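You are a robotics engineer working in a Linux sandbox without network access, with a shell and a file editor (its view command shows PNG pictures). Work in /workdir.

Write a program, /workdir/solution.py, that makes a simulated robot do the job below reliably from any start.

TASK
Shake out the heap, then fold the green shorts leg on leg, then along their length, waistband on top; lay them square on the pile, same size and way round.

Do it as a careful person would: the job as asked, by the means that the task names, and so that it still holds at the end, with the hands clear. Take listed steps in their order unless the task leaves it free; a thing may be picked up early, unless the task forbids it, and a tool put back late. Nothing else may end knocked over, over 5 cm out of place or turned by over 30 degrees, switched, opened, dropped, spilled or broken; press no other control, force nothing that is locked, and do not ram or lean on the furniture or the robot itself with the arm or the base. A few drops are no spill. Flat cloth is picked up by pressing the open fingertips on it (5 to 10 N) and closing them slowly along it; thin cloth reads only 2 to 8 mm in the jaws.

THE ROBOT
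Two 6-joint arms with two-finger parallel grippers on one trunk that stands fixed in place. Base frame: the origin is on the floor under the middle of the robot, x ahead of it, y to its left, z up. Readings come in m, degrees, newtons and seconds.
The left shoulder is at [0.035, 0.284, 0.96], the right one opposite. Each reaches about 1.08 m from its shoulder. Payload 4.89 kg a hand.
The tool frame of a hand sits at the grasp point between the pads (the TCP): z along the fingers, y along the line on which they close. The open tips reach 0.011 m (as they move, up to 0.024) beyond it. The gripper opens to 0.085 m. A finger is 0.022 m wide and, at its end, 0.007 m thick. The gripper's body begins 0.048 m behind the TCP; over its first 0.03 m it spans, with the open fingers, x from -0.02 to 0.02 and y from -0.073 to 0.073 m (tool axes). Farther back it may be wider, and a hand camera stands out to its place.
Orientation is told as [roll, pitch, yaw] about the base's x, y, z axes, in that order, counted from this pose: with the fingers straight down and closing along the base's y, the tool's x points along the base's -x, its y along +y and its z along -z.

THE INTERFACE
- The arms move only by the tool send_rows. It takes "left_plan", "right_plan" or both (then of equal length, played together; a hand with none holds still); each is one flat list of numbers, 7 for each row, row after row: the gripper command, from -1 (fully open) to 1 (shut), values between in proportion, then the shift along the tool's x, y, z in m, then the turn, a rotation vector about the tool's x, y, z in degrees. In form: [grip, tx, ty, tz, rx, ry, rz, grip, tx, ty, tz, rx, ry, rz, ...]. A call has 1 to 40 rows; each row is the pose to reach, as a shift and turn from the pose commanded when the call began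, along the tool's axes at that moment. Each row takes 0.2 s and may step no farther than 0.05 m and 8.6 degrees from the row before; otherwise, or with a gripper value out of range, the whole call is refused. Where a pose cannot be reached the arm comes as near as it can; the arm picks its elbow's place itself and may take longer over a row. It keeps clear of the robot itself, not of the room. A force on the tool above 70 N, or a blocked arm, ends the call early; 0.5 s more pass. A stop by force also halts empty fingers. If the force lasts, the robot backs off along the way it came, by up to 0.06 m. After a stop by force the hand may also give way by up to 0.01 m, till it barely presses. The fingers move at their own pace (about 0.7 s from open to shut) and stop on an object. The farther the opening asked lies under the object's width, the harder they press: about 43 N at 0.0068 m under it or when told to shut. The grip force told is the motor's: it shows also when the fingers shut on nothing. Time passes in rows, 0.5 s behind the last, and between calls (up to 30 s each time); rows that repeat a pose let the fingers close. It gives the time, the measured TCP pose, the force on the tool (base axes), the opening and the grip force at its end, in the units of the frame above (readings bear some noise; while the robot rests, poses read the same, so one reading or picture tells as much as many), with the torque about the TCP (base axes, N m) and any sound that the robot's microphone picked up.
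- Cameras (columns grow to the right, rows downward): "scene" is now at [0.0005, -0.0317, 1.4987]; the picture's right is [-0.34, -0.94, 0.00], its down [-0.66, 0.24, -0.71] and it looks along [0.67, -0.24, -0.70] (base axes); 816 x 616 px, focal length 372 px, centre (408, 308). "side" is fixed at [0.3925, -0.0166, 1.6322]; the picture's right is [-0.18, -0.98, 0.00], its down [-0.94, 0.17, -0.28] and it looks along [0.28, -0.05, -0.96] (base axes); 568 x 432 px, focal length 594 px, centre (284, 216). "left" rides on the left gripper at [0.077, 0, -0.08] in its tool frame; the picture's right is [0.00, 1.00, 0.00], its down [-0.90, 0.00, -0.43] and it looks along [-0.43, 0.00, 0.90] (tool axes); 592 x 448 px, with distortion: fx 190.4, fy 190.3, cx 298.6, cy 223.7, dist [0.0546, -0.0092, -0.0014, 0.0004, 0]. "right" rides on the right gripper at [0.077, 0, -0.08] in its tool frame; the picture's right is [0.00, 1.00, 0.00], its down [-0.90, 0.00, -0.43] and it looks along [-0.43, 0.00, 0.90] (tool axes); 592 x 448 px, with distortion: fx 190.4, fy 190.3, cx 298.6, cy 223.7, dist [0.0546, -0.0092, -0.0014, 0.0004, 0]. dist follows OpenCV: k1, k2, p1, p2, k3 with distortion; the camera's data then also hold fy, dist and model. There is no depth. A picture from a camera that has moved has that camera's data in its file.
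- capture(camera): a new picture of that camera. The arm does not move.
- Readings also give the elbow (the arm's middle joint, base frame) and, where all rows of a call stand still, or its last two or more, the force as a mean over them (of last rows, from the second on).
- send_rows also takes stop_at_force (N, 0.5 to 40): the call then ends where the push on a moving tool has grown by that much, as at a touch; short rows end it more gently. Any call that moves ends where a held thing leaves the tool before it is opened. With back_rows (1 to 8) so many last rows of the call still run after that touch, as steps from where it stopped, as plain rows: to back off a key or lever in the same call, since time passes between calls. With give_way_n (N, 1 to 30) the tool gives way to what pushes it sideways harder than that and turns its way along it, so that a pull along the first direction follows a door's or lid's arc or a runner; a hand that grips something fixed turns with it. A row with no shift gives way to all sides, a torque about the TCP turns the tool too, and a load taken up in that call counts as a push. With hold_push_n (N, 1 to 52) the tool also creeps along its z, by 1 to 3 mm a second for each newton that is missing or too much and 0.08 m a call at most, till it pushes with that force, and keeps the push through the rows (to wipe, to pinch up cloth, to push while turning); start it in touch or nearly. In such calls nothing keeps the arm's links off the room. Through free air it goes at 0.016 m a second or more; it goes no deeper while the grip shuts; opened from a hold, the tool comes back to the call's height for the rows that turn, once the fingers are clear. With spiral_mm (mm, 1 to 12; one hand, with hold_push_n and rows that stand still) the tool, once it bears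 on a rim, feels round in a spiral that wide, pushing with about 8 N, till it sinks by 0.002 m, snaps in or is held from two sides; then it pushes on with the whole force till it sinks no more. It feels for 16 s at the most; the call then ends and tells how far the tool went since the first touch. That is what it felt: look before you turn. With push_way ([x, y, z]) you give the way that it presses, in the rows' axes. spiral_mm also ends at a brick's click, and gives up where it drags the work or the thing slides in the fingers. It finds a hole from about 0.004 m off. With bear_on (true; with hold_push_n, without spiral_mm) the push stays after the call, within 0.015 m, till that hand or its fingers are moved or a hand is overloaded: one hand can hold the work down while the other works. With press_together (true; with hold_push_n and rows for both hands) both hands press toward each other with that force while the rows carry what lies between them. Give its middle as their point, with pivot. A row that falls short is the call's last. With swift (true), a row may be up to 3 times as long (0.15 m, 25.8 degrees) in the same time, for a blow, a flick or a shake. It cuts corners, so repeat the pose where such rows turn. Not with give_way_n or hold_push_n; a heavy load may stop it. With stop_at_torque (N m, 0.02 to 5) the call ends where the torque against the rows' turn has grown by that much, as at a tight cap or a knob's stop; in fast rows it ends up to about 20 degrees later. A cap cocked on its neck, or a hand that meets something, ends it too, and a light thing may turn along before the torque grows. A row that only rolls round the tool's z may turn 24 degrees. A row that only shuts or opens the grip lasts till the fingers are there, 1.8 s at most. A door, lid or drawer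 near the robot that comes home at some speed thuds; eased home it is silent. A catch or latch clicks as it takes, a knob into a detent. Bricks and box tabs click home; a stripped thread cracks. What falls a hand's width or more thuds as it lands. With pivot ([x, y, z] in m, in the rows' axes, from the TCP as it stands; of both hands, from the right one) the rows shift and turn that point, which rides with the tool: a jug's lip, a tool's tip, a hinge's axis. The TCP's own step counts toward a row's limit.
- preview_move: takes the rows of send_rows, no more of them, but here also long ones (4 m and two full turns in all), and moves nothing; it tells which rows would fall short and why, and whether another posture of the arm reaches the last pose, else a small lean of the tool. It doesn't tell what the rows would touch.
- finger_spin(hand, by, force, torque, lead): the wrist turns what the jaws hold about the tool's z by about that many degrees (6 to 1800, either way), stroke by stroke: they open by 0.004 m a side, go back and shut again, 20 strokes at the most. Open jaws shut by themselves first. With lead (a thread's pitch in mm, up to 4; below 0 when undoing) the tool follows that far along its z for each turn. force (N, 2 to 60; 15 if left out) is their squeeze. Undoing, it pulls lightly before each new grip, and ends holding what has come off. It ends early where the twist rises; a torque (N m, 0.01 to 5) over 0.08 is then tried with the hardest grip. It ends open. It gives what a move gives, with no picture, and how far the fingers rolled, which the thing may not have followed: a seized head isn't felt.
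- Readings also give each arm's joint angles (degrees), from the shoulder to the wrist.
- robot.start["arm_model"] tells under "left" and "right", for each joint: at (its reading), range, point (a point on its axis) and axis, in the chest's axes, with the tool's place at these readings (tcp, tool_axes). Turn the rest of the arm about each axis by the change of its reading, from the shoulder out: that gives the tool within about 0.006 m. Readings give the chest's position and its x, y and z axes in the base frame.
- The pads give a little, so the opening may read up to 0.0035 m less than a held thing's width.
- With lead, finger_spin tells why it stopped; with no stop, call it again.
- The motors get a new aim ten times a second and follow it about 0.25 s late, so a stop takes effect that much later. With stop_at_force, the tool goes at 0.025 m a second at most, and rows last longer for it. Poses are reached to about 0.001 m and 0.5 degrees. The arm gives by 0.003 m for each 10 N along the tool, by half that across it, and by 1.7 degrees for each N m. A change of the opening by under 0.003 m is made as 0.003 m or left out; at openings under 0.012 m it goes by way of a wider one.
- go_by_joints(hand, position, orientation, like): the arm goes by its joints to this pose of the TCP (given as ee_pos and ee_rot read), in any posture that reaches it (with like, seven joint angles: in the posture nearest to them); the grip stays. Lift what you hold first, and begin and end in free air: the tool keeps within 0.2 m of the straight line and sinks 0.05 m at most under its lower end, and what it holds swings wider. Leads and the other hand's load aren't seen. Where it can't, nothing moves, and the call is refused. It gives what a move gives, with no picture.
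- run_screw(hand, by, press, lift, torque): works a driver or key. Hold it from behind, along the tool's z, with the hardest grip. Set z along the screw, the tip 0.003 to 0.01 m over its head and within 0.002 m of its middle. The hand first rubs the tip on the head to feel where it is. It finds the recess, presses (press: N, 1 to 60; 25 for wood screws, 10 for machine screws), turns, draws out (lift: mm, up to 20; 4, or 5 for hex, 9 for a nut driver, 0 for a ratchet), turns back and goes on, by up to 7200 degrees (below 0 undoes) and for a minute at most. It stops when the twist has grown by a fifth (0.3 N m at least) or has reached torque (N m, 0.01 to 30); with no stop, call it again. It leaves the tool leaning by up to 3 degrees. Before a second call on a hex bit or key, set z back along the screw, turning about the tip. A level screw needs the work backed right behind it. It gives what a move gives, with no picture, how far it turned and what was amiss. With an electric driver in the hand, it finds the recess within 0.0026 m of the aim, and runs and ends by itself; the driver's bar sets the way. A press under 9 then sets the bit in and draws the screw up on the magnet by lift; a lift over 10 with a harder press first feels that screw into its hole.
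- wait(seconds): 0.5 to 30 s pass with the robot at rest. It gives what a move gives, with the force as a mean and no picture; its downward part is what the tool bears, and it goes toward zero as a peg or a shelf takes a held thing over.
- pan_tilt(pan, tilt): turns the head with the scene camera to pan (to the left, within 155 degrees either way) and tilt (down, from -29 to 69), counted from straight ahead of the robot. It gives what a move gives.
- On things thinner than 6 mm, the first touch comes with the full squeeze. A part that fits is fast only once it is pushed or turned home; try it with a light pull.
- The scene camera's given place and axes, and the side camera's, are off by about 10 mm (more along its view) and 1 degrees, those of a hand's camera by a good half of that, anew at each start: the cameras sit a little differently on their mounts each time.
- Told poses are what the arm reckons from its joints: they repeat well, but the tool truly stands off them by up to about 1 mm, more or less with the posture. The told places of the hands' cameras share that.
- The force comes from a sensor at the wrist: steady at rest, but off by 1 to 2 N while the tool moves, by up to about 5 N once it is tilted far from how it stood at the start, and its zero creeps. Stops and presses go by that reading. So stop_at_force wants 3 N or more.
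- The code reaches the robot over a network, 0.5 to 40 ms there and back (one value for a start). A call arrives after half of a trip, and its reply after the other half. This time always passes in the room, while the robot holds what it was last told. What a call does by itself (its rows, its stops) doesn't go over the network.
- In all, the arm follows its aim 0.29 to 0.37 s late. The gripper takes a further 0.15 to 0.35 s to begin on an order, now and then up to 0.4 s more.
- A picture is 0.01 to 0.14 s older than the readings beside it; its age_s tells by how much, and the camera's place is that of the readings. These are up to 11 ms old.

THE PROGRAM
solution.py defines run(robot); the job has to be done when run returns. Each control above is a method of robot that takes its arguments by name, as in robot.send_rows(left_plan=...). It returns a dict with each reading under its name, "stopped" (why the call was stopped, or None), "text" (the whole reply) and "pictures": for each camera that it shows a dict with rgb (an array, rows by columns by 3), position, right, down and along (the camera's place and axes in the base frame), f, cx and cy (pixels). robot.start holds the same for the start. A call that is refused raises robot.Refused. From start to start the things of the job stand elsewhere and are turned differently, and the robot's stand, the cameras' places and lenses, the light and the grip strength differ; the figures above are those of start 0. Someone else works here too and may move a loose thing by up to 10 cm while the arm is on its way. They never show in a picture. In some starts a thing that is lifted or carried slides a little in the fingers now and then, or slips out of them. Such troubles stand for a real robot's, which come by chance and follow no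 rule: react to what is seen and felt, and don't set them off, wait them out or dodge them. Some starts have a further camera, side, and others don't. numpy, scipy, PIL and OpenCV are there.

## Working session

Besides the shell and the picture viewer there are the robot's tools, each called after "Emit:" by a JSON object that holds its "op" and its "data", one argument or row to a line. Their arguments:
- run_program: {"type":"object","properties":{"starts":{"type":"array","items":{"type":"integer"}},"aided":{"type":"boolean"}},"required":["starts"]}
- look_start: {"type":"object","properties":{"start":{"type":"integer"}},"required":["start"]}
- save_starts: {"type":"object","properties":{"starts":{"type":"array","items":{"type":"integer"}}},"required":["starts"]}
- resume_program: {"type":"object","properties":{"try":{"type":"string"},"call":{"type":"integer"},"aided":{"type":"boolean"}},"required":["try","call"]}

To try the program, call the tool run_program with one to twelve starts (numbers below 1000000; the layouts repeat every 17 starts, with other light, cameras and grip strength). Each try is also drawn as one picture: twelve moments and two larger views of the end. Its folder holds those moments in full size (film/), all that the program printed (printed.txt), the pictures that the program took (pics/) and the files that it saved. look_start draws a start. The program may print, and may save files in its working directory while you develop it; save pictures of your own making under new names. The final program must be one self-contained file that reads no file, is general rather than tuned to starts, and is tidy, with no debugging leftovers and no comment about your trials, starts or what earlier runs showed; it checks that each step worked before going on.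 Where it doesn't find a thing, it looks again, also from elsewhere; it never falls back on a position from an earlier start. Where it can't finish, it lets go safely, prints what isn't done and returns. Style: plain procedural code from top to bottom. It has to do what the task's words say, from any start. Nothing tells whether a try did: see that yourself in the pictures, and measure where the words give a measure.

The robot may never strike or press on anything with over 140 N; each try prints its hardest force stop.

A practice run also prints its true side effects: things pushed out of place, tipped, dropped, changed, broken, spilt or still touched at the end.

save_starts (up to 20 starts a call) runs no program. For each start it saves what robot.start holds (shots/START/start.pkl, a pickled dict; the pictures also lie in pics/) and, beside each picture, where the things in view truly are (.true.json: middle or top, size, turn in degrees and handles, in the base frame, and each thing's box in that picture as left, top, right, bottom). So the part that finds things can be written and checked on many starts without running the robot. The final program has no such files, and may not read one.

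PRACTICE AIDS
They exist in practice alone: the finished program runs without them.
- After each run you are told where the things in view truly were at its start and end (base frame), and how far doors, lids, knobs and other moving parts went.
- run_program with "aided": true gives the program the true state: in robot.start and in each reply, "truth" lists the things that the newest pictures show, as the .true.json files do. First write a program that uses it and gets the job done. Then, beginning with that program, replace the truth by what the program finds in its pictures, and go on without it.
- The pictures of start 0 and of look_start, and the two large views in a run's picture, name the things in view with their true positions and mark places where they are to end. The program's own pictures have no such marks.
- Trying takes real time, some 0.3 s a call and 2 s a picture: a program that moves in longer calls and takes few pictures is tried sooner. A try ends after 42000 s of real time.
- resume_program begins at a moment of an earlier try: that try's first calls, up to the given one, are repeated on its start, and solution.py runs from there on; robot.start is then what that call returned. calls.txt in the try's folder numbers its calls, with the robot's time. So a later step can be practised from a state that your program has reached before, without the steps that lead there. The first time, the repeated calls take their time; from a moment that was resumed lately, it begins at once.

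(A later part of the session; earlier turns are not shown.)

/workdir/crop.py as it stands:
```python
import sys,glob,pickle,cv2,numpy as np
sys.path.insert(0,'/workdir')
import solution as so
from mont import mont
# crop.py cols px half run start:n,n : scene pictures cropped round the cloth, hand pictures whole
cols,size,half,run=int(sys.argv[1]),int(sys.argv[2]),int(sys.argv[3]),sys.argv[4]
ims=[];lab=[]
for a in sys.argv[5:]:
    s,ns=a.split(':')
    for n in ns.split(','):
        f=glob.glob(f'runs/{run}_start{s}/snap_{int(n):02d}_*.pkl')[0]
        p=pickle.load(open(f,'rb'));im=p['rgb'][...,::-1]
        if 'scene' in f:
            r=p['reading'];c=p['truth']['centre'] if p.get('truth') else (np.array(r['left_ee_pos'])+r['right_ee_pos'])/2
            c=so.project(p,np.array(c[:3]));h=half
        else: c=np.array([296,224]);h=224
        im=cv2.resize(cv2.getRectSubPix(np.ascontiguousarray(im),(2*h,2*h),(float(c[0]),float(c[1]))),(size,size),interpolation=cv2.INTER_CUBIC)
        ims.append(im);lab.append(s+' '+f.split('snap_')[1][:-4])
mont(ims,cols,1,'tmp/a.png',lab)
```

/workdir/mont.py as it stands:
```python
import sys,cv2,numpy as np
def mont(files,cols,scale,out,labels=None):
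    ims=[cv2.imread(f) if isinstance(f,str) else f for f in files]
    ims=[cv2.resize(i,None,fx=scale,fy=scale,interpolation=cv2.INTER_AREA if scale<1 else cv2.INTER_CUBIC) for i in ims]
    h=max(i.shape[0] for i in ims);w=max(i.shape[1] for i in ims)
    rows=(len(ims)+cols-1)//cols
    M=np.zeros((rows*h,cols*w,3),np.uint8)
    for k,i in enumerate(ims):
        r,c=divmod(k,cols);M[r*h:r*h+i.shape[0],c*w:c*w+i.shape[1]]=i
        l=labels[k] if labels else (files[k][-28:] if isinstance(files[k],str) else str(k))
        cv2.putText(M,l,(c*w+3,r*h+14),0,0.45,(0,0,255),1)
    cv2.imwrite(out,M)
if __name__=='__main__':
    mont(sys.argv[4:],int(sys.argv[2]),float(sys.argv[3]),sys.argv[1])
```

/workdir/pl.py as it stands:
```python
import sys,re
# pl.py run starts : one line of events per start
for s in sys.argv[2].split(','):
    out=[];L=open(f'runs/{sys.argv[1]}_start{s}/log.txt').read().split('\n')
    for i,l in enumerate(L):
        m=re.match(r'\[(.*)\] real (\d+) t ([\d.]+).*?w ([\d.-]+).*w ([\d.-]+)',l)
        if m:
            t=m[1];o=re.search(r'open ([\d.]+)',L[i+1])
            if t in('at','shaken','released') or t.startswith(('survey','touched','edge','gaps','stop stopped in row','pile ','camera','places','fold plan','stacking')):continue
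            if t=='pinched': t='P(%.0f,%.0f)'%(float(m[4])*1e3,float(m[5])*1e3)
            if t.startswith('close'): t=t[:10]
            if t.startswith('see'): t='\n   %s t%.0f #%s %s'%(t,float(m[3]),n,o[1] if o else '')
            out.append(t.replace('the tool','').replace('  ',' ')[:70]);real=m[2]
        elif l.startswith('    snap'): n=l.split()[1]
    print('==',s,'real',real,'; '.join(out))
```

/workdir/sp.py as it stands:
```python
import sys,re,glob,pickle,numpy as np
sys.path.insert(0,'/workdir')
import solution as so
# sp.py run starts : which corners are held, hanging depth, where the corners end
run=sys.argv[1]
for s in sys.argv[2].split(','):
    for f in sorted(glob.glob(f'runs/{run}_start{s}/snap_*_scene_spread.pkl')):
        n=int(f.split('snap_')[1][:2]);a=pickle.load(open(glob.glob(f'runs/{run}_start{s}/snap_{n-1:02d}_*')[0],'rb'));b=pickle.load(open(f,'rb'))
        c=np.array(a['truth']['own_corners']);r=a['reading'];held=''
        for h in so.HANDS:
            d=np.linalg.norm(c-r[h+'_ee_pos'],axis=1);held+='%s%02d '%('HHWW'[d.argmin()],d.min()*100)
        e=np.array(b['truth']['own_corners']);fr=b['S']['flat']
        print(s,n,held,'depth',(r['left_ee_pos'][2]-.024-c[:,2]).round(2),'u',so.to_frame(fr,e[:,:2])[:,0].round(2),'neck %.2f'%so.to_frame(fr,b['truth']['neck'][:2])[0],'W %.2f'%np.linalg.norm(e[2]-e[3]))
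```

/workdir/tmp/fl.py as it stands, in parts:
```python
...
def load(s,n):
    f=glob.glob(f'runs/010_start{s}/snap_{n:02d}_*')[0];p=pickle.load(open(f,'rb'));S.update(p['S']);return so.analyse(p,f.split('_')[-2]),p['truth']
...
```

View /workdir/tmp/a.png

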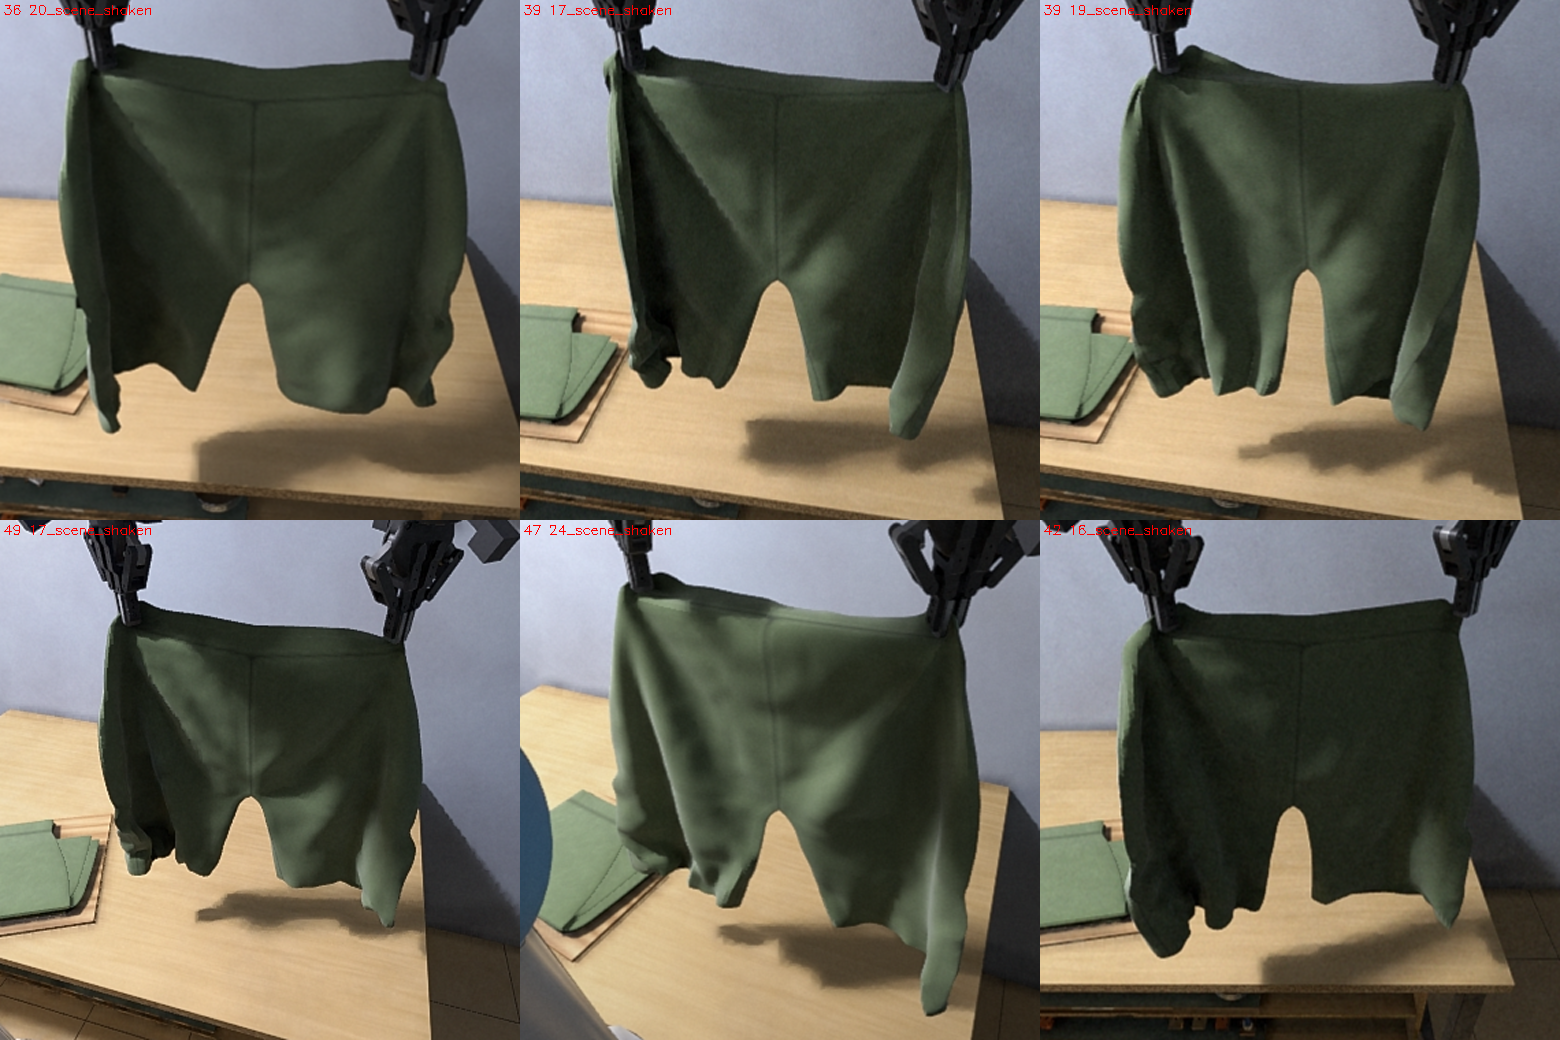

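```bash
cd /workdir; sed -n '/^def spread/,/^def find_waist/p' tmp/src016/c_fold.py | head -30; ls runs | grep 016 | tr '\n' ' '; python sp.py 017 36,37,39,40,42,43,45,46,47,48,49,50; for r in 015 016; do for d in runs/${r}_start*; do echo -n "$d: "; grep -oE "^\[(no waist|waist [0-9.]+|see flat [0-9.]+|trouble [a-z ]+|stretched [0-9.]+)" $d/log.txt | tr -d '[' | tr '\n' ';'; echo; done; done
```

```text
def spread(yaws):
    """Shakes the shorts between the hands and lays them down, their lowest part far away; returns where that lies."""
    frame = S["flat"]
    go(*carry(frame, -0.25, 0.58, yaws))
    span = stretch(S["span"])
    shake(HANDS, 0.08, 1)
    take("scene")  #dev
    go(pair(frame, -0.02, span, 0.44, yaws, 20), pair(frame, -0.34, span, 0.2, yaws, 15), pair(frame, -0.45, span - 0.02, 0.1, yaws, 15))
    log("spread")  #dev
    ring = shorts_in(take("scene"), S["work"])
    if ring is None:
        return np.array([-0.1, 0])
    uv = to_frame(frame, ring)
    excess = np.clip(uv[:, 0].max() + 0.01, 0, 0.15)
    if excess > 0.02:
        go(pair(frame, -0.45, span - 0.02, 0.12 + 1.2 * excess, yaws, 15))
    return uv[uv[:, 0] > uv[:, 0].max() - 0.1].mean(0) - [excess, 0]


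def find_waist(picture, ring):
016_start0 016_start1 016_start10 016_start12 016_start13 016_start14 016_start16 016_start2 016_start3 016_start4 016_start5 016_start7 36 14 W03 H08  depth [ 0.42  0.05  0.18 -0.01] u [-0.02 -0.33 -0.22 -0.33] neck -0.30 W 0.32
36 17 H02 H08  depth [-0.02  0.06  0.28  0.37] u [-0.33 -0.36 -0.19 -0.07] neck -0.15 W 0.35
37 14 H02 H04  depth [ 0.   -0.01  0.41  0.4 ] u [-0.35 -0.37 -0.04  0.  ] neck -0.08 W 0.36
39 14 H06 H05  depth [0.04 0.   0.38 0.35] u [-0.32 -0.37 -0.03 -0.13] neck -0.08 W 0.35
40 13 H03 H07  depth [-0.    0.03  0.42  0.42] u [-0.34 -0.35 -0.05 -0.04] neck -0.00 W 0.33
40 16 W10 H07  depth [0.51 0.04 0.07 0.27] u [-0.14 -0.32 -0.29 -0.12] neck -0.12 W 0.18
40 19 W09 H09  depth [0.06 0.37 0.03 0.2 ] u [-0.39 -0.15 -0.31 -0.17] neck -0.20 W 0.18
40 22 H04 H10  depth [0.01 0.01 0.3  0.04] u [-0.26 -0.32 -0.24 -0.36] neck -0.33 W 0.17
42 13 H13 H03  depth [ 0.11 -0.03  0.39  0.31] u [-0.33 -0.36 -0.02 -0.13] neck -0.07 W 0.37
43 15 H09 W07  depth [0.06 0.32 0.04 0.28] u [-0.38 -0.19 -0.38 -0.13] neck -0.27 W 0.28
43 18 H13 W02  depth [ 0.08  0.09  0.32 -0.01] u [-0.27 -0.3  -0.23 -0.33] neck -0.31 W 0.16
43 21 W09 W02  depth [ 0.45  0.06  0.03 -0.02] u [-0.11 -0.34 -0.27 -0.36] neck -0.32 W 0.19
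43 24 W09 H13  depth [0.11 0.26 0.06 0.27] u [-0.31 -0.15 -0.39 -0.18] neck -0.33 W 0.26
45 18 H03 W03  depth [ 0.    0.38 -0.02  0.25] u [-0.34 -0.11 -0.36 -0.2 ] neck -0.32 W 0.25
45 21 H03 H03  depth [ 0.   -0.    0.42  0.42] u [-0.36 -0.33 -0.03 -0.09] neck -0.08 W 0.30
46 13 H04 H03  depth [ 0.02 -0.01  0.31  0.12] u [-0.34 -0.36 -0.18 -0.31] neck -0.28 W 0.33
46 16 H04 W03  depth [0.02 0.39 0.01 0.11] u [-0.34 -0.06 -0.36 -0.28] neck -0.37 W 0.31
46 19 H03 W03  depth [ 0.56 -0.01  0.01  0.32] u [-0.17 -0.33 -0.34 -0.15] neck -0.25 W 0.22
46 22 H03 W23  depth [ 0.22 -0.01  0.35  0.21] u [-0.19 -0.36 -0.15 -0.24] neck -0.13 W 0.33
47 21 H05 H03  depth [-0.02  0.03  0.38  0.41] u [-0.35 -0.34 -0.03  0.01] neck -0.00 W 0.38
48 14 H19 H02  depth [ 0.16 -0.03  0.36  0.29] u [-0.22 -0.37 -0.06 -0.25] neck -0.13 W 0.37
49 14 H05 H04  depth [ 0.03 -0.01  0.4   0.38] u [-0.32 -0.35  0.   -0.04] neck -0.03 W 0.34
50 14 W01 H02  depth [ 0.43 -0.03  0.28 -0.02] u [-0.03 -0.35 -0.2  -0.35] neck -0.30 W 0.28
50 17 H02 H02  depth [-0.01 -0.02  0.43  0.41] u [-0.34 -0.36 -0.06 -0.11] neck -0.11 W 0.36
50 20 H02 W02  depth [-0.    0.35  0.    0.26] u [-0.36 -0.15 -0.38 -0.19] neck -0.33 W 0.31
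50 23 H01 W03  depth [ 0.55 -0.02 -0.01  0.33] u [-0.2  -0.34 -0.33 -0.13] neck -0.23 W 0.24
runs/015_start1: 
runs/015_start11: 
runs/015_start12: 
runs/015_start13: 
runs/015_start14: 
runs/015_start15: 
runs/015_start16: 
runs/015_start2: 
runs/015_start3: 
runs/015_start4: 
runs/015_start6: 
runs/015_start7: 
runs/016_start0: stretched 0.561;waist 0.98;stretched 0.325;see flat 0.217;stretched 0.221;
runs/016_start1: stretched 0.569;waist 0.98;stretched 0.317;see flat 0.211;stretched 0.168;
runs/016_start10: stretched 0.569;no waist;stretched 0.570;waist 0.95;stretched 0.321;see flat 0.214;stretched 0.203;
runs/016_start12: stretched 0.570;no waist;stretched 0.582;waist 1.00;stretched 0.314;see flat 0.224;trouble stopped in row ;
runs/016_start13: stretched 0.570;waist 0.98;stretched 0.300;see flat 0.210;trouble the legs do not lie on each other;
runs/016_start14: stretched 0.570;trouble the spread shorts are not seen;
runs/016_start16: stretched 0.569;trouble the spread shorts are not seen;
runs/016_start2: stretched 0.567;trouble the spread shorts are not seen;
runs/016_start3: stretched 0.529;waist 0.99;stretched 0.319;see flat 0.195;stretched 0.296;see flat 0.199;stretched 0.210;
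runs/016_start4: stretched 0.521;waist 0.94;stretched 0.334;see flat 0.201;stretched 0.188;
runs/016_start5: stretched 0.570;no waist;stretched 0.569;waist 0.98;stretched 0.325;trouble the left hand has no cloth;
runs/016_start7: stretched 0.568;no waist;stretched 0.570;waist 1.00;stretched 0.318;see flat 0.210;stretched 0.181;
```

```bash
cd /workdir; for s in 36 39 49 47 42; do grep -A1 -E "^\[(see flat|see half|touched)" runs/017_start$s/log.txt | grep -oE "^\[[a-z]+ [a-z0-9. ]+|top [0-9.]+" | tr '\n' ' '; echo; done; grep -B3 -A12 -E "^\[corners" runs/017_start49/log.txt | grep -v "^    " | cut -c1-260 | head -30; cat mk.sh; cat runs/017_start47/calls.txt | sed -n 30,50p | cut -c1-200
```

```text
[touched 0.7411 top 0.86 [see flat 0.193 top 0.772 
[touched 0.7412 top 0.859 [see flat 0.200 top 0.774 [see flat 0.195 top 0.77 
[touched 0.7402 top 0.859 [see flat 0.217 top 0.77 [see half  top 0.778 [see half  top 0.778 
[touched 0.7410 top 0.86 [see flat 0.228 top 0.77 [see half  top 0.776 [see half  top 0.776 
[touched 0.7402 top 0.859 [see flat 0.210 top 0.768 [see half  top 0.787 [see half  top 0.787 
[released] real 2319 t 116.6 | l [0.867, 0.21, 1.023, 5.0, 0.134, -0.39] f [0.0, -0.3, -0.3] w 0.0853 | r [0.568, -0.113, 1.075, -64.981, 14.88, 1.371] f [0.1, -0.6, 0.2] w 0.0853
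[corners [[-0.004, 0.011], [-0.002, -0.0]]] real 2333 t 121.0 | l [0.83, 0.229, 1.08, 12.7, -0.022, 0.098] f [0.2, -0.4, 0.2] w 0.0853 | r [0.52, -0.277, 1.1, 44.9, 0.353, -0.354] f [0.4, 0.2, 0.0] w 0.0853
[at] real 2424 t 127.0 | l [0.79, 0.386, 0.765, -27.198, -1.913, 0.871] f [0.1, -0.3, 1.2] w 0.0445 | r [0.858, 0.066, 0.766, 52.723, 7.717, 10.463] f [0.5, -0.3, 1.5] w 0.0445
[pinched] real 2800 t 134.5 | l [0.79, 0.384, 0.766, -27.498, -1.732, 0.789] f [0.3, -5.0, 7.7] w 0.0068 | r [0.857, 0.068, 0.768, 52.947, 7.821, 11.011] f [0.0, 3.2, 8.4] w 0.0044
[stop stopped in row 1 (left hand): the force on the tool changed by as much as was asked; the commanded pose now lies on the row's line, as far along as the tool got] real 2998 t 140.7 | l [0.487, 0.319, 1.36, -34.8, 0.082, -0.057] f [1.1, -2.0, -0.8] w 0.006
[stretched 0.325 1.2] real 2998 t 140.7 | l [0.487, 0.319, 1.36, -34.8, 0.082, -0.057] f [1.1, -2.0, -0.8] w 0.0065 | r [0.517, -0.005, 1.36, 44.846, 4.105, 2.113] f [-0.2, 1.6, -0.5] w 0.0023
[shaken] real 3070 t 143.7 | l [0.487, 0.319, 1.36, -34.8, 0.139, 0.025] f [0.1, -2.3, -1.8] w 0.0065 | r [0.516, -0.005, 1.361, 44.846, 4.105, 2.113] f [0.0, 0.9, -1.1] w 0.0023
--
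[see flat 0.217] real 3353 t 156.3 | l [0.685, 0.171, 1.219, 5.0, -0.017, 0.199] f [0.5, 0.2, 0.1] w 0.0853 | r [0.519, -0.276, 1.1, 45.1, 0.212, -0.07] f [0.3, -0.2, -0.4] w 0.0445
[corners [[0.004, 0.009], [-0.001, 0.013]]] real 3353 t 156.3 | l [0.685, 0.171, 1.219, 5.0, -0.017, 0.199] f [0.5, 0.2, 0.1] w 0.0853 | r [0.519, -0.276, 1.1, 45.1, 0.212, -0.07] f [0.3, -0.2, -0.4] w 0.0445
[fold plan [-0.017, 0.007, 0.035, 0.035]] real 3353 t 156.3 | l [0.685, 0.171, 1.219, 5.0, -0.017, 0.199] f [0.5, 0.2, 0.1] w 0.0853 | r [0.519, -0.276, 1.1, 45.1, 0.212, -0.07] f [0.3, -0.2, -0.4] w 0.0445
[at] real 3395 t 162.4 | l [0.858, 0.347, 0.767, -35.0, 14.827, -10.382] f [0.0, 1.8, 0.8] w 0.0424 | r [0.447, 0.412, 0.767, 94.825, -2.438, 27.793] f [0.5, -0.8, 0.1] w 0.0416
[pinched] real 3676 t 169.8 | l [0.859, 0.346, 0.767, -34.648, 14.725, -10.529] f [-1.6, 1.4, 5.0] w 0.0065 | r [0.447, 0.414, 0.768, 95.25, -2.397, 28.099] f [2.1, -1.9, 7.7] w 0.0039
[folded] real 3839 t 174.5 | l [0.872, 0.076, 0.776, 44.687, 10.691, -10.664] f [-0.5, 1.6, 1.7] w 0.0047 | r [0.486, -0.075, 0.776, 94.553, 1.596, -15.121] f [1.9, -0.5, 7.9] w 0.0039
[released] real 3984 t 179.4 | l [0.914, 0.033, 0.895, 44.7, 10.621, -10.733] f [-0.6, 1.7, 0.5] w 0.0260 | r [0.491, -0.134, 0.893, 94.773, 1.07, -15.164] f [-0.9, -0.3, 0.1] w 0.0260
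python mock3.py "$@" 2>&1 | cut -c1-200 | sed 's/stacking cost//' | awk '/^    /{printf "%s |", $0; next}{print; }' | sed 's/  */ /g; s/bring_pile_near//g'
30 65.2 s send_rows
31 70.1 s send_rows
32 72.8 s send_rows
33 72.9 s capture
34 77.2 s send_rows
35 77.2 s capture
36 78.5 s send_rows
37 78.6 s capture
38 79.9 s send_rows
39 79.9 s capture
40 81.2 s send_rows
41 82.7 s send_rows
42 86.7 s send_rows
43 94.0 s send_rows
44 95.9 s send_rows
45 97.5 s send_rows
46 100.0 s send_rows
47 100.0 s capture
48 103.7 s send_rows
49 103.8 s capture
50 106.5 s send_rows
```

```bash
cd /workdir; python pl.py 017 45,48 | cut -c1-900; python crop.py 4 400 200 017 47:10,11,12,13,14,15; grep -B12 -A2 "trouble" runs/017_start48/log.txt | cut -c1-230 | head -24;  grep -B12 -A2 "trouble" runs/017_start45/log.txt | cut -c1-230 | head -16
```

```text
== 45 real 5479 layout 11 variant r; 
  see heap t32 #7 0.19; P(8,85); hang 0.545; P(6,7); trouble the right hand has no cloth; 
  see heap t82 #12 0.28; P(6,85); hang 0.595; P(4,7); hang 0.630; P(4,5); stretched 0.569 1.7; spread; 
  see spread t160 #19 0.38; no waist; P(4,3); stretched 0.569 1.9; spread; 
  see spread t193 #22 0.61; no waist; P(8,3); stretched 0.543 1.9; spread
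== 48 real 3728 layout 14 variant u; pushed [-0.019 0.149]; 
  see heap t49 #8 0.19; P(7,85); hang 0.580; P(6,4); hang 0.650; P(4,3); stretched 0.513 2.0; spread; 
  see spread t122 #15 0.54; waist 0.77 error [0.009 0.001]; corners [[-0.0, 0.006], [-0.004, 0.005]]; P(6,5); trouble the right hand has no cloth; pushed [ 0.02 -0.15]; end offset [-0.  -0.004]
    H [[0.736, 0.325, 0.79], [0.621, -0.075, 0.874]] W [[0.934, 0.132, 0.747], [0.739, 0.446, 0.748]] neck [0.862, 0.31, 0.742] open 0.54 top 0.874 corners [[0.549, 0.366, 0.763], [0.642, -0.1, 0.852], [0.934, 0.132, 0.747], [0.73
[released] real 2810 t 124.8 | l [0.87, 0.184, 1.024, 0.169, 5.102, -0.683] f [0.4, -0.8, 0.3] w 0.0852 | r [0.634, -0.097, 1.038, -69.861, 14.916, -0.124] f [0.3, -0.2, -0.5] w 0.0852
    H [[0.736, 0.325, 0.79], [0.526, -0.121, 0.745]] W [[0.934, 0.132, 0.747], [0.739, 0.446, 0.748]] neck [0.862, 0.31, 0.742] open 0.58 top 0.795 corners [[0.549, 0.366, 0.763], [0.526, -0.121, 0.745], [0.934, 0.132, 0.747], [0.
    snap 16 left
[corners [[-0.0, 0.006], [-0.004, 0.005]]] real 2825 t 129.4 | l [0.822, 0.285, 1.08, 30.9, -0.12, -0.189] f [0.6, -0.8, 0.6] w 0.0852 | r [0.519, -0.299, 1.101, 44.9, 0.283, 0.141] f [0.2, 0.8, -1.1] w 0.0852
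    H [[0.736, 0.325, 0.79], [0.526, -0.121, 0.745]] W [[0.934, 0.132, 0.747], [0.739, 0.446, 0.748]] neck [0.862, 0.31, 0.742] open 0.58 top 0.795 corners [[0.549, 0.366, 0.763], [0.526, -0.121, 0.745], [0.934, 0.132, 0.747], [0.
[at] real 2900 t 135.7 | l [0.735, 0.422, 0.766, -8.698, -1.794, 0.173] f [0.7, 0.0, 2.4] w 0.0444 | r [0.893, 0.132, 0.767, 71.035, 12.335, 36.154] f [1.5, 0.7, 1.2] w 0.0440
    H [[0.736, 0.326, 0.79], [0.526, -0.121, 0.745]] W [[0.935, 0.132, 0.742], [0.743, 0.444, 0.741]] neck [0.862, 0.31, 0.742] open 0.58 top 0.795 corners [[0.549, 0.366, 0.763], [0.526, -0.121, 0.745], [0.935, 0.132, 0.742], [0.
[pinched] real 3180 t 143.4 | l [0.735, 0.421, 0.768, -8.4, -1.682, 0.248] f [-0.4, -0.9, 6.7] w 0.0065 | r [0.894, 0.135, 0.768, 71.5, 12.216, 36.51] f [0.5, 0.9, 10.8] w 0.0053
    H [[0.738, 0.339, 0.789], [0.53, -0.117, 0.752]] W [[0.917, 0.132, 0.741], [0.741, 0.426, 0.741]] neck [0.861, 0.31, 0.742] open 0.58 top 0.793 corners [[0.548, 0.359, 0.763], [0.53, -0.117, 0.752], [0.925, 0.149, 0.741], [0.7
[stop stopped in row 13 (right hand): the held thing left the tool; the commanded pose is now the measured one] real 3293 t 146.7 | l [0.643, 0.353, 1.202, -28.799, -0.535, 0.066] f [0.4, -0.2, -2.3] w 0.0048 | r [0.698, 0.045, 1.
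    H [[0.697, 0.415, 0.754], [0.715, 0.159, 0.755]] W [[0.618, 0.433, 0.869], [0.648, 0.353, 1.172]] neck [0.651, 0.394, 1.038] open 0.2 top 1.197 corners [[0.551, 0.223, 0.749], [0.715, 0.159, 0.755], [0.754, 0.436, 0.78], [0.55
[trouble the right hand has no cloth] real 3293 t 146.7 | l [0.643, 0.353, 1.202, -28.799, -0.535, 0.066] f [0.4, -0.2, -2.3] w 0.0048 | r [0.698, 0.045, 1.204, 50.984, 8.705, 4.282] f [-0.5, 0.5, 0.9] w 0.0000
    H [[0.697, 0.415, 0.754], [0.715, 0.159, 0.755]] W [[0.618, 0.433, 0.869], [0.648, 0.353, 1.172]] neck [0.651, 0.394, 1.038] open 0.2 top 1.197 corners [[0.551, 0.223, 0.749], [0.715, 0.159, 0.755], [0.754, 0.436, 0.78], [0.55
[released] real 3654 t 159.2 | l [0.69, 0.05, 0.991, 0.1, 0.2, 0.0] f [0.6, -0.3, -0.3] w 0.0848 | r [0.52, -0.3, 1.101, 45.0, 0.071, 0.071] f [1.0, 0.2, -0.3] w 0.0496
[shaken] real 611 t 48.4 | l [0.745, 0.004, 1.517, -49.929, 55.336, -23.09] f [3.1, 0.5, -3.5] w 0.0063 | r [0.519, -0.365, 1.101, 44.9, -0.283, 0.142] f [0.5, -0.1, -0.4] w 0.0851
    H [[0.787, 0.045, 1.447], [0.76, 0.025, 0.965]] W [[0.74, -0.114, 1.043], [0.879, 0.008, 1.319]] neck [0.771, -0.019, 1.188] open 0.11 top 1.537 corners [[0.67, -0.08, 1.055], [0.77, -0.107, 1.103], [0.884, 0.001, 1.321], [0.6
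    snap 8 scene
[hang 0.545] real 612 t 48.4 | l [0.745, 0.004, 1.517, -49.929, 55.336, -23.09] f [3.1, 0.5, -3.5] w 0.0063 | r [0.519, -0.365, 1.101, 44.9, -0.283, 0.142] f [0.5, -0.1, -0.4] w 0.0851
    H [[0.787, 0.045, 1.447], [0.76, 0.025, 0.965]] W [[0.74, -0.114, 1.043], [0.879, 0.008, 1.319]] neck [0.771, -0.019, 1.188] open 0.11 top 1.537 corners [[0.67, -0.08, 1.055], [0.77, -0.107, 1.103], [0.884, 0.001, 1.321], [0.6
    snap 9 right
[at] real 876 t 55.3 | l [0.761, 0.37, 1.036, -50.155, 0.003, -19.965] f [0.8, 0.6, -2.0] w 0.0063 | r [0.723, 0.036, 0.766, 84.203, 0.007, -1.91] f [0.6, -0.4, 2.1] w 0.0503
    H [[0.768, 0.4, 0.929], [0.798, 0.054, 0.741]] W [[0.713, 0.003, 0.744], [0.843, 0.325, 0.787]] neck [0.8, 0.16, 0.756] open 0.19 top 1.049 corners [[0.681, 0.05, 0.74], [0.783, 0.029, 0.741], [0.855, 0.315, 0.792], [0.754, 0.
[pinched] real 1143 t 62.8 | l [0.76, 0.37, 1.036, -50.155, 0.003, -19.965] f [0.7, 0.7, -1.9] w 0.0063 | r [0.724, 0.037, 0.768, 84.297, -0.358, -1.572] f [-0.6, -0.8, 6.7] w 0.0070
    H [[0.768, 0.399, 0.929], [0.797, 0.054, 0.741]] W [[0.714, 0.002, 0.748], [0.844, 0.322, 0.788]] neck [0.799, 0.155, 0.756] open 0.19 top 1.049 corners [[0.714, 0.002, 0.748], [0.782, 0.029, 0.742], [0.851, 0.318, 0.791], [0.
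[stop stopped in row 19 (right hand): the held thing left the tool; the commanded pose is now the measured one] real 1329 t 69.1 | l [0.521, 0.536, 1.1, -45.1, -0.071, -0.212] f [0.9, 0.3, -0.4] w 0.0851 | r [0.577, 0.117, 1.374, 
    H [[0.729, 0.196, 0.741], [0.564, 0.148, 0.741]] W [[0.419, 0.127, 0.747], [0.516, -0.001, 0.742]] neck [0.504, 0.111, 0.758] open 0.28 top 0.82 corners [[0.419, 0.127, 0.747], [0.515, -0.015, 0.749], [0.785, 0.125, 0.751], [0
[trouble the right hand has no cloth] real 1329 t 69.1 | l [0.521, 0.536, 1.1, -45.1, -0.071, -0.212] f [0.9, 0.3, -0.4] w 0.0851 | r [0.577, 0.117, 1.374, -44.192, 25.244, 21.865] f [0.7, -0.7, -0.8] w 0.0000
    H [[0.729, 0.196, 0.741], [0.564, 0.148, 0.741]] W [[0.419, 0.127, 0.747], [0.516, -0.001, 0.742]] neck [0.504, 0.111, 0.758] open 0.28 top 0.82 corners [[0.419, 0.127, 0.747], [0.515, -0.015, 0.749], [0.785, 0.125, 0.751], [0
    snap 10 left
```

View /workdir/tmp/a.png

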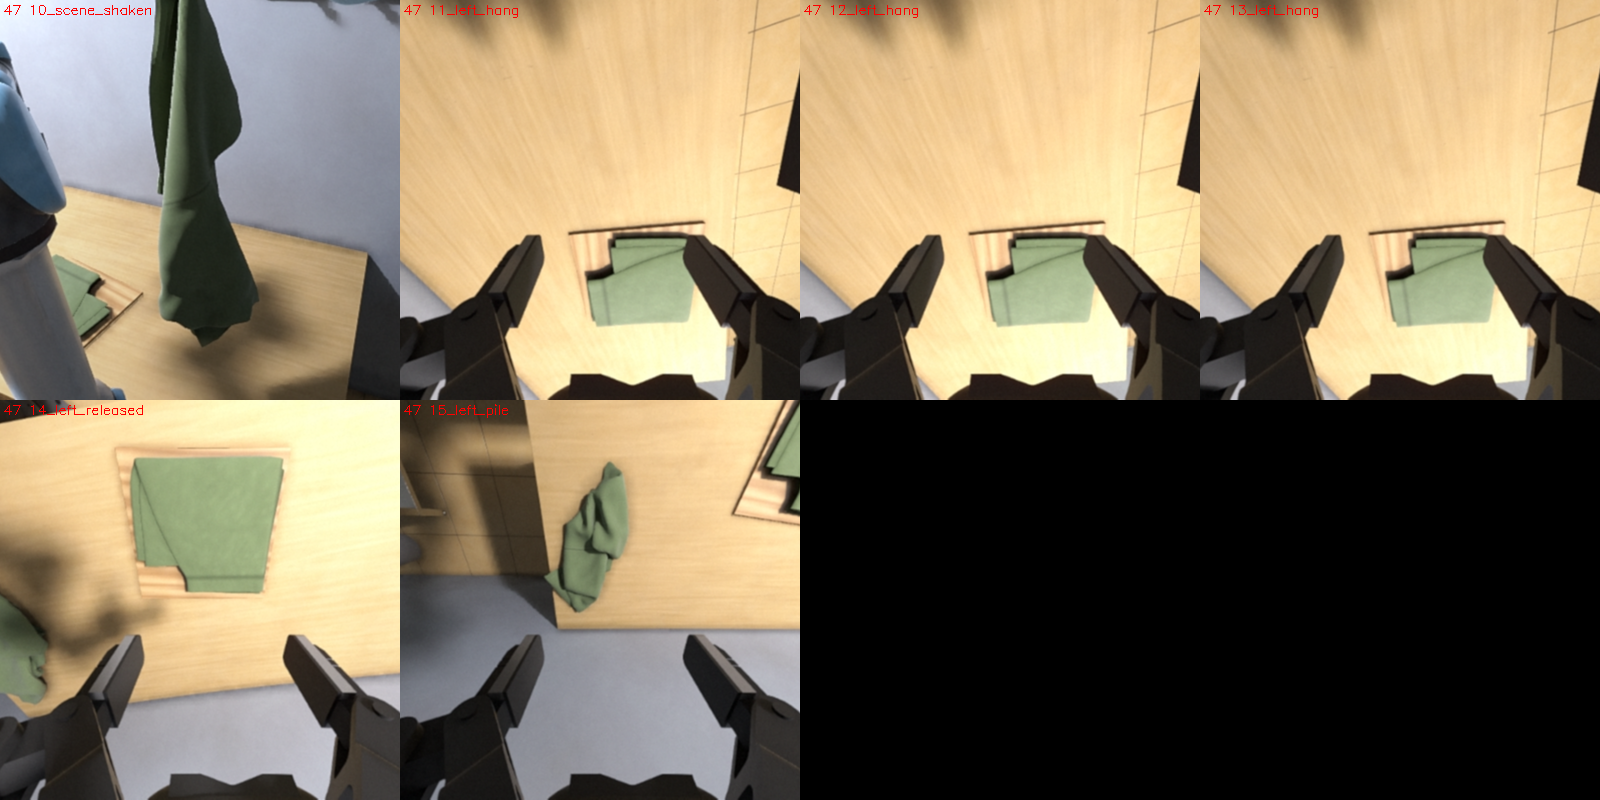

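```bash
cd /workdir; grep -A14 "hang 0.675" runs/017_start47/log.txt | cut -c1-260; grep -E "^\[(survey|places)" runs/017_start47/log.txt | cut -c1-250; python - <<'E'
import pickle,glob,numpy as np,solution as so
for n in (11,12,13):
    p=pickle.load(open(glob.glob(f'runs/017_start47/snap_{n}_*')[0],'rb'))
    r=p['reading'];print(r['left_ee_pos'],r['left_ee_rot'],r['right_ee_pos'],p['truth']['own_corners'],p['S']['flat'])
E
cat mock3.py | head -70
```

```text
[hang 0.675] real 1312 t 72.8 | l [0.52, 0.71, 1.101, -45.0, -0.0, -0.141] f [0.2, 0.1, 0.1] w 0.0852 | r [0.456, 0.287, 1.516, -69.962, 32.557, 49.575] f [0.5, 1.4, -1.4] w 0.0056
    H [[0.412, 0.263, 0.909], [0.53, 0.323, 1.446]] W [[0.462, 0.349, 1.204], [0.42, 0.317, 0.969]] neck [0.531, 0.266, 1.106] open 0.11 top 1.525 corners [[0.354, 0.295, 1.025], [0.492, 0.168, 0.975], [0.58, 0.3, 1.347], [0.48, 0.356, 1.2]]
    snap 11 left
    snap 12 left
    snap 13 left
[trouble the trailing end is not seen] real 1579 t 81.2 | l [0.496, 0.397, 1.01, 74.9, -0.167, 0.149] f [-0.2, -0.2, 0.2] w 0.0852 | r [0.328, -0.232, 0.821, -70.157, -4.289, 16.741] f [-0.2, 0.7, -0.1] w 0.0056
    H [[0.399, 0.173, 0.743], [0.381, -0.226, 0.73]] W [[0.454, -0.09, 0.612], [0.385, 0.169, 0.78]] neck [0.428, -0.015, 0.757] open 0.3 top 0.827 corners [[0.3, 0.125, 0.752], [0.295, -0.245, 0.782], [0.358, -0.263, 0.687], [0.409, 0.178, 0.748]]
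[released] real 2210 t 97.5 | l [0.519, 0.71, 1.101, -44.701, 0.073, -0.353] f [0.7, -0.4, -0.6] w 0.0504 | r [0.549, 0.16, 0.992, 0.2, 0.2, 0.101] f [0.1, -0.4, -0.8] w 0.0852
    H [[0.812, -0.047, 0.749], [0.601, 0.214, 0.742]] W [[0.672, 0.231, 0.756], [0.709, 0.07, 0.742]] neck [0.753, 0.194, 0.742] open 0.28 top 0.804 corners [[0.495, 0.174, 0.743], [0.812, -0.047, 0.749], [0.96, 0.067, 0.747], [0.578, 0.226, 0.768]]
    snap 14 left
[pile [ 0.376  0.923 -8.827] 0.0062] real 2221 t 100.0 | l [0.521, 0.74, 1.11, -9.3, -0.034, 0.411] f [0.5, -0.3, 0.0] w 0.0852 | r [0.52, -0.25, 1.101, 45.0, -0.071, 0.212] f [-0.2, 0.0, -0.2] w 0.0852
    H [[0.812, -0.047, 0.749], [0.601, 0.214, 0.742]] W [[0.672, 0.231, 0.756], [0.709, 0.07, 0.742]] neck [0.753, 0.194, 0.742] open 0.28 top 0.804 corners [[0.495, 0.174, 0.743], [0.812, -0.047, 0.749], [0.96, 0.067, 0.747], [0.578, 0.226, 0.768]]
    snap 15 left
[see heap] real 2234 t 103.7 | l [0.695, 0.159, 1.264, 0.0, 0.2, 0.1] f [-0.2, 0.0, -0.3] w 0.0852 | r [0.521, -0.25, 1.101, 44.9, -0.212, -0.07] f [-0.1, -0.2, -0.4] w 0.0852
    H [[0.812, -0.047, 0.749], [0.601, 0.214, 0.742]] W [[0.672, 0.231, 0.756], [0.709, 0.07, 0.742]] neck [0.753, 0.194, 0.742] open 0.28 top 0.804 corners [[0.495, 0.174, 0.743], [0.812, -0.047, 0.749], [0.96, 0.067, 0.747], [0.578, 0.226, 0.768]]
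[survey level 0.76 pile [ 0.378  0.924 -9.266] edges [(0, 1.03), (180, -0.23), (-90, 0.02)] work [0.57346464 0.19763226]] real 74 t 23.6 | l [0.516, 0.722, 1.11, -29.4, -0.125, 0.185] f [0.9, -0.6, -0.9] w 0.0852 | r [0.52, -0.252, 1.101, 44.7, -0.28
[places [(1.6, [0.86, 0.29, 5.0]), (2.2, [0.86, 0.31, 5.0]), (2.3, [0.86, 0.31, 5.0]), (2.4, [0.86, 0.31, 5.0]), (2.6, [0.86, 0.31, 5.0])]] real 75 t 23.6 | l [0.516, 0.722, 1.11, -29.4, -0.125, 0.185] f [0.9, -0.6, -0.9] w 0.0852 | r [0.52, -0.252, 
[places [(2.1, [0.85, 0.26, 0.0]), (2.9, [0.85, 0.26, 0.0]), (3.1, [0.85, 0.26, 0.0]), (3.3, [0.85, 0.26, 0.0]), (3.5, [0.85, 0.26, 0.0])]] real 83 t 23.6 | l [0.516, 0.722, 1.11, -29.4, -0.125, 0.185] f [0.9, -0.6, -0.9] w 0.0852 | r [0.52, -0.252, 
[0.4956, 0.3969, 1.0097] [0.3, -0.2, 75.0] [0.383, -0.0292, 1.1663] [[0.402, 0.172, 0.742], [0.437, -0.022, 1.072], [0.416, -0.006, 0.849], [0.405, 0.18, 0.75]] [0.85 0.26 0.  ]
[0.4955, 0.3966, 1.01] [0.2, -0.1, 74.9] [0.3641, -0.0967, 1.0462] [[0.402, 0.172, 0.742], [0.419, -0.091, 0.952], [0.448, -0.063, 0.74], [0.395, 0.179, 0.764]] [0.85 0.26 0.  ]
[0.4955, 0.3966, 1.01] [0.2, -0.1, 74.9] [0.3459, -0.1641, 0.9263] [[0.401, 0.173, 0.742], [0.402, -0.159, 0.833], [0.455, -0.104, 0.645], [0.392, 0.174, 0.772]] [0.85 0.26 0.  ]
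"""Kinematic stand-in with drawn pictures: checks crashes, row limits, reach, arm gap."""
import sys,copy,pickle,glob,importlib,io,os,collections
import numpy as np,cv2
from scipy.spatial.transform import Rotation as Rot
sys.path.insert(0,'/workdir')
import solution as so
from solution import S,to_base,way
RUN={0:'006_start0',1:'006_start1',2:'006_start2',3:'006_start3',4:'006_start4',5:'006_start5',6:'006_start6',7:'006_start7',8:'006_start8',9:'006_start9',10:'007_start27',11:'006_start11',12:'007_start29',13:'007_start30',14:'007_start31',15:'006_start15',16:'007_start33'}
FLAT=np.array([[0,.195],[0,-.195],[.275,-.277],[.46,-.29],[.475,-.02],[.27,0],[.475,.02],[.46,.29],[.275,.277]])*[-1,1]
HEAP=np.array([[-.13,0],[-.02,-.13],[.11,-.08],[.06,.12],[-.05,.07]])
u,v=np.meshgrid(np.arange(592),np.arange(448))
RAYS=cv2.undistortPoints(np.stack([u,v],-1).reshape(-1,1,2).astype(np.float32),np.array([[190.4,0,298.6],[0,190.3,223.7],[0,0,1]]),np.array([0.0546,-0.0092,-0.0014,0.0004,0])).reshape(448,592,2)
np.set_printoptions(precision=2,suppress=True)
class Mock:
    class Refused(Exception): pass
    def __init__(s,i):
        s.start=pickle.load(open(f'/workdir/shots/{i}/start.pkl','rb'))
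        s.r=copy.deepcopy(s.start); s.r['pictures']={};s.calls=0;s.stage='survey';s.bad=collections.defaultdict(float)
        s.real=[pickle.load(open(glob.glob(f'/workdir/runs/{RUN[i]}/snap_0%d_*'%k)[0],'rb')) for k in (1,2,3)]
        s.lean=collections.defaultdict(float);s.shape=None;s.seam=None
    def send_rows(s,left_plan=None,right_plan=None,swift=False,**kw):
        s.calls+=1;s.r['stopped']=None
        for h,pl in (('left',left_plan),('right',right_plan)):
            if pl is None: continue
            a=np.reshape(pl,(-1,7));assert 1<=len(a)<=40
            p0=np.array(s.r[h+'_ee_pos']);R0=Rot.from_euler('xyz',s.r[h+'_ee_rot'],degrees=True).as_matrix()@so.DOWN;lp,lR=p0,R0
            for row in a:
                assert -1<=row[0]<=1
                p=p0+R0@row[1:4];R=R0@Rot.from_rotvec(row[4:],degrees=True).as_matrix();k=3 if swift else 1
                assert np.linalg.norm(p-lp)<=0.05*k and np.degrees(Rot.from_matrix(lR.T@R).magnitude())<=8.6*k,(s.stage,np.linalg.norm(p-lp))
                lp,lR=p,R
                if 'stop_at_force' in kw and p[2]<.752: p[2]=.751;s.r['stopped']='force'
                s.r[h+'_ee_pos']=list(p.round(4));s.r[h+'_ee_rot']=list(Rot.from_matrix(R@so.DOWN).as_euler('xyz',degrees=True).round(1))
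                old=S['reading'];S['reading']=s.r;ps=so.pose_of(h);room=so.posture(h,ps)[0];S['reading']=old
                if room<-.004 and room<s.bad.get((s.stage,h),(0,))[0]: s.bad[s.stage,h]=(round(float(room),3),ps.round(2).tolist())
                if s.r['stopped']: break
            s.r[h+'_gripper_width']=max((1-row[0])/2*0.085,0.004)
            s.lean[s.stage,h]=max(s.lean[s.stage,h],np.hypot(*ps[4:]))
        s.r['time']+=len(a)*0.2+0.5
        return copy.deepcopy(s.r)
    def pan_tilt(s,pan,tilt): return copy.deepcopy(s.r)
    def capture(s,camera):
        if s.real: return {'pictures':{camera:s.real.pop(0)}}
        if camera=='scene':
            p=dict(s.start['pictures']['left']);p.update(position=np.array([0,0,1.5]),right=np.array([0,-1.,0]),down=np.array([-.707,0,-.707]),along=np.array([.707,0,-.707]))
        else:
            R=Rot.from_euler('xyz',s.r[camera+'_ee_rot'],degrees=True).as_matrix()@so.DOWN
            p=dict(s.start['pictures'][camera]);p.update(position=np.array(s.r[camera+'_ee_pos'])+R@[.077,0,-.08],right=R@[0,1,0],down=R@[-.9026,0,-.4305],along=R@[-.4305,0,.9026])
        d=p['along']+RAYS[...,:1]*p['right']+RAYS[...,1:]*p['down'];d[...,2]=np.minimum(d[...,2],-1e-3)
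        im=np.zeros((448,592,3),np.float32)+[200,170,118]
        for poly,z,seam in ((s.shape,.746,s.seam),(to_base(s.pile,so.PACK),.78,None)):
            if poly is None: continue
            xy=p['position'][:2]+d[...,:2]*((z-p['position'][2])/d[...,2:])
            m=np.zeros((2000,2000),np.float32);px=lambda q:((q+[0,1])*1000).round().astype(np.int32)
            cv2.fillPoly(m,[px(poly)],1);k=np.ones_like(m)
            if seam is not None: cv2.line(k,*map(tuple,px(seam).tolist()),.85,3)
            q=((xy+[0,1])*1000).astype(np.float32)
            a=cv2.remap(m,q[...,0],q[...,1],1)[...,None];im=im*(1-a)+a*np.array([70,115,80])*cv2.remap(k,q[...,0],q[...,1],1)[...,None]
        p['rgb']=im.astype(np.uint8)
        return {'pictures':{camera:p}}
COL={'spread':(200,200,200),'lay_flat':(0,160,0),'fold_leg_on_leg':(255,0,0)};IMS=[]
HALF=FLAT[[1,2,3,4,5]];HALF=np.vstack([HALF,[0,0]])
def trial(i,variant,seed=0,verbose=False):
    importlib.reload(so);global S;S=so.S
    m=Mock(i);rng=np.random.default_rng(seed+100*i);last={'n':0};times=collections.Counter();shapes=[];piles=[];gaps=collections.defaultdict(lambda:1)
    def log(t):
        if verbose or t.startswith(('trouble','gaps','short','stacking')): print("   ",m.stage," ".join(t.split())[:330])
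        if t.startswith('pushed'):
            m.pile=m.pile+np.r_[np.array(t[8:-1].split(),float),0];piles.append(m.pile.copy())
    so.log=log;so.keep=lambda *a:None;so.dev_begin=lambda:S.update(abort=0,variant=variant);so.dev_waist=lambda e,r:e;so.dev_corners=lambda c:0
```

```bash
cd /workdir; ls runs/017_start49 | grep -v snap; ls runs/017_start49/film; tail -5 runs/017_start49/log.txt | cut -c1-420; python tv.py 3 560 017 49:20,29p 47:37p
```

```text
calls.txt
film
film.png
log.txt
pics
printed.txt
solution.py
00_0s.png
01_18s.png
02_47s.png
03_62s.png
04_82s.png
05_101s.png
06_121s.png
07_144s.png
08_175s.png
09_205s.png
10_229s.png
11_253s.png
    snap 31 left
[pile [ 0.343  0.621 26.996] 0.0057] real 5063 t 253.3 | l [0.573, 0.563, 1.11, 25.9, 0.221, -0.226] f [0.2, -0.6, -0.7] w 0.0853 | r [0.52, -0.278, 1.1, 44.8, 0.142, 0.141] f [0.1, -0.3, 0.0] w 0.0455
    H [[0.622, 0.43, 0.783], [0.656, 0.464, 0.795]] W [[0.674, 0.589, 0.788], [0.648, 0.587, 0.811]] neck [0.595, 0.735, 0.805] open 0.31 top 0.819 corners [[0.356, 0.618, 0.799], [0.497, 0.359, 0.795], [0.656, 0.464, 0.795], [0.594, 0.74, 0.796]]
[end offset [-0.005 -0.007]] real 5063 t 253.3 | l [0.573, 0.563, 1.11, 25.9, 0.221, -0.226] f [0.2, -0.6, -0.7] w 0.0853 | r [0.52, -0.278, 1.1, 44.8, 0.142, 0.141] f [0.1, -0.3, 0.0] w 0.0455
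    H [[0.622, 0.43, 0.783], [0.656, 0.464, 0.795]] W [[0.674, 0.589, 0.788], [0.648, 0.587, 0.811]] neck [0.595, 0.735, 0.805] open 0.31 top 0.819 corners [[0.356, 0.618, 0.799], [0.497, 0.359, 0.795], [0.656, 0.464, 0.795], [0.594, 0.74, 0.796]]
```

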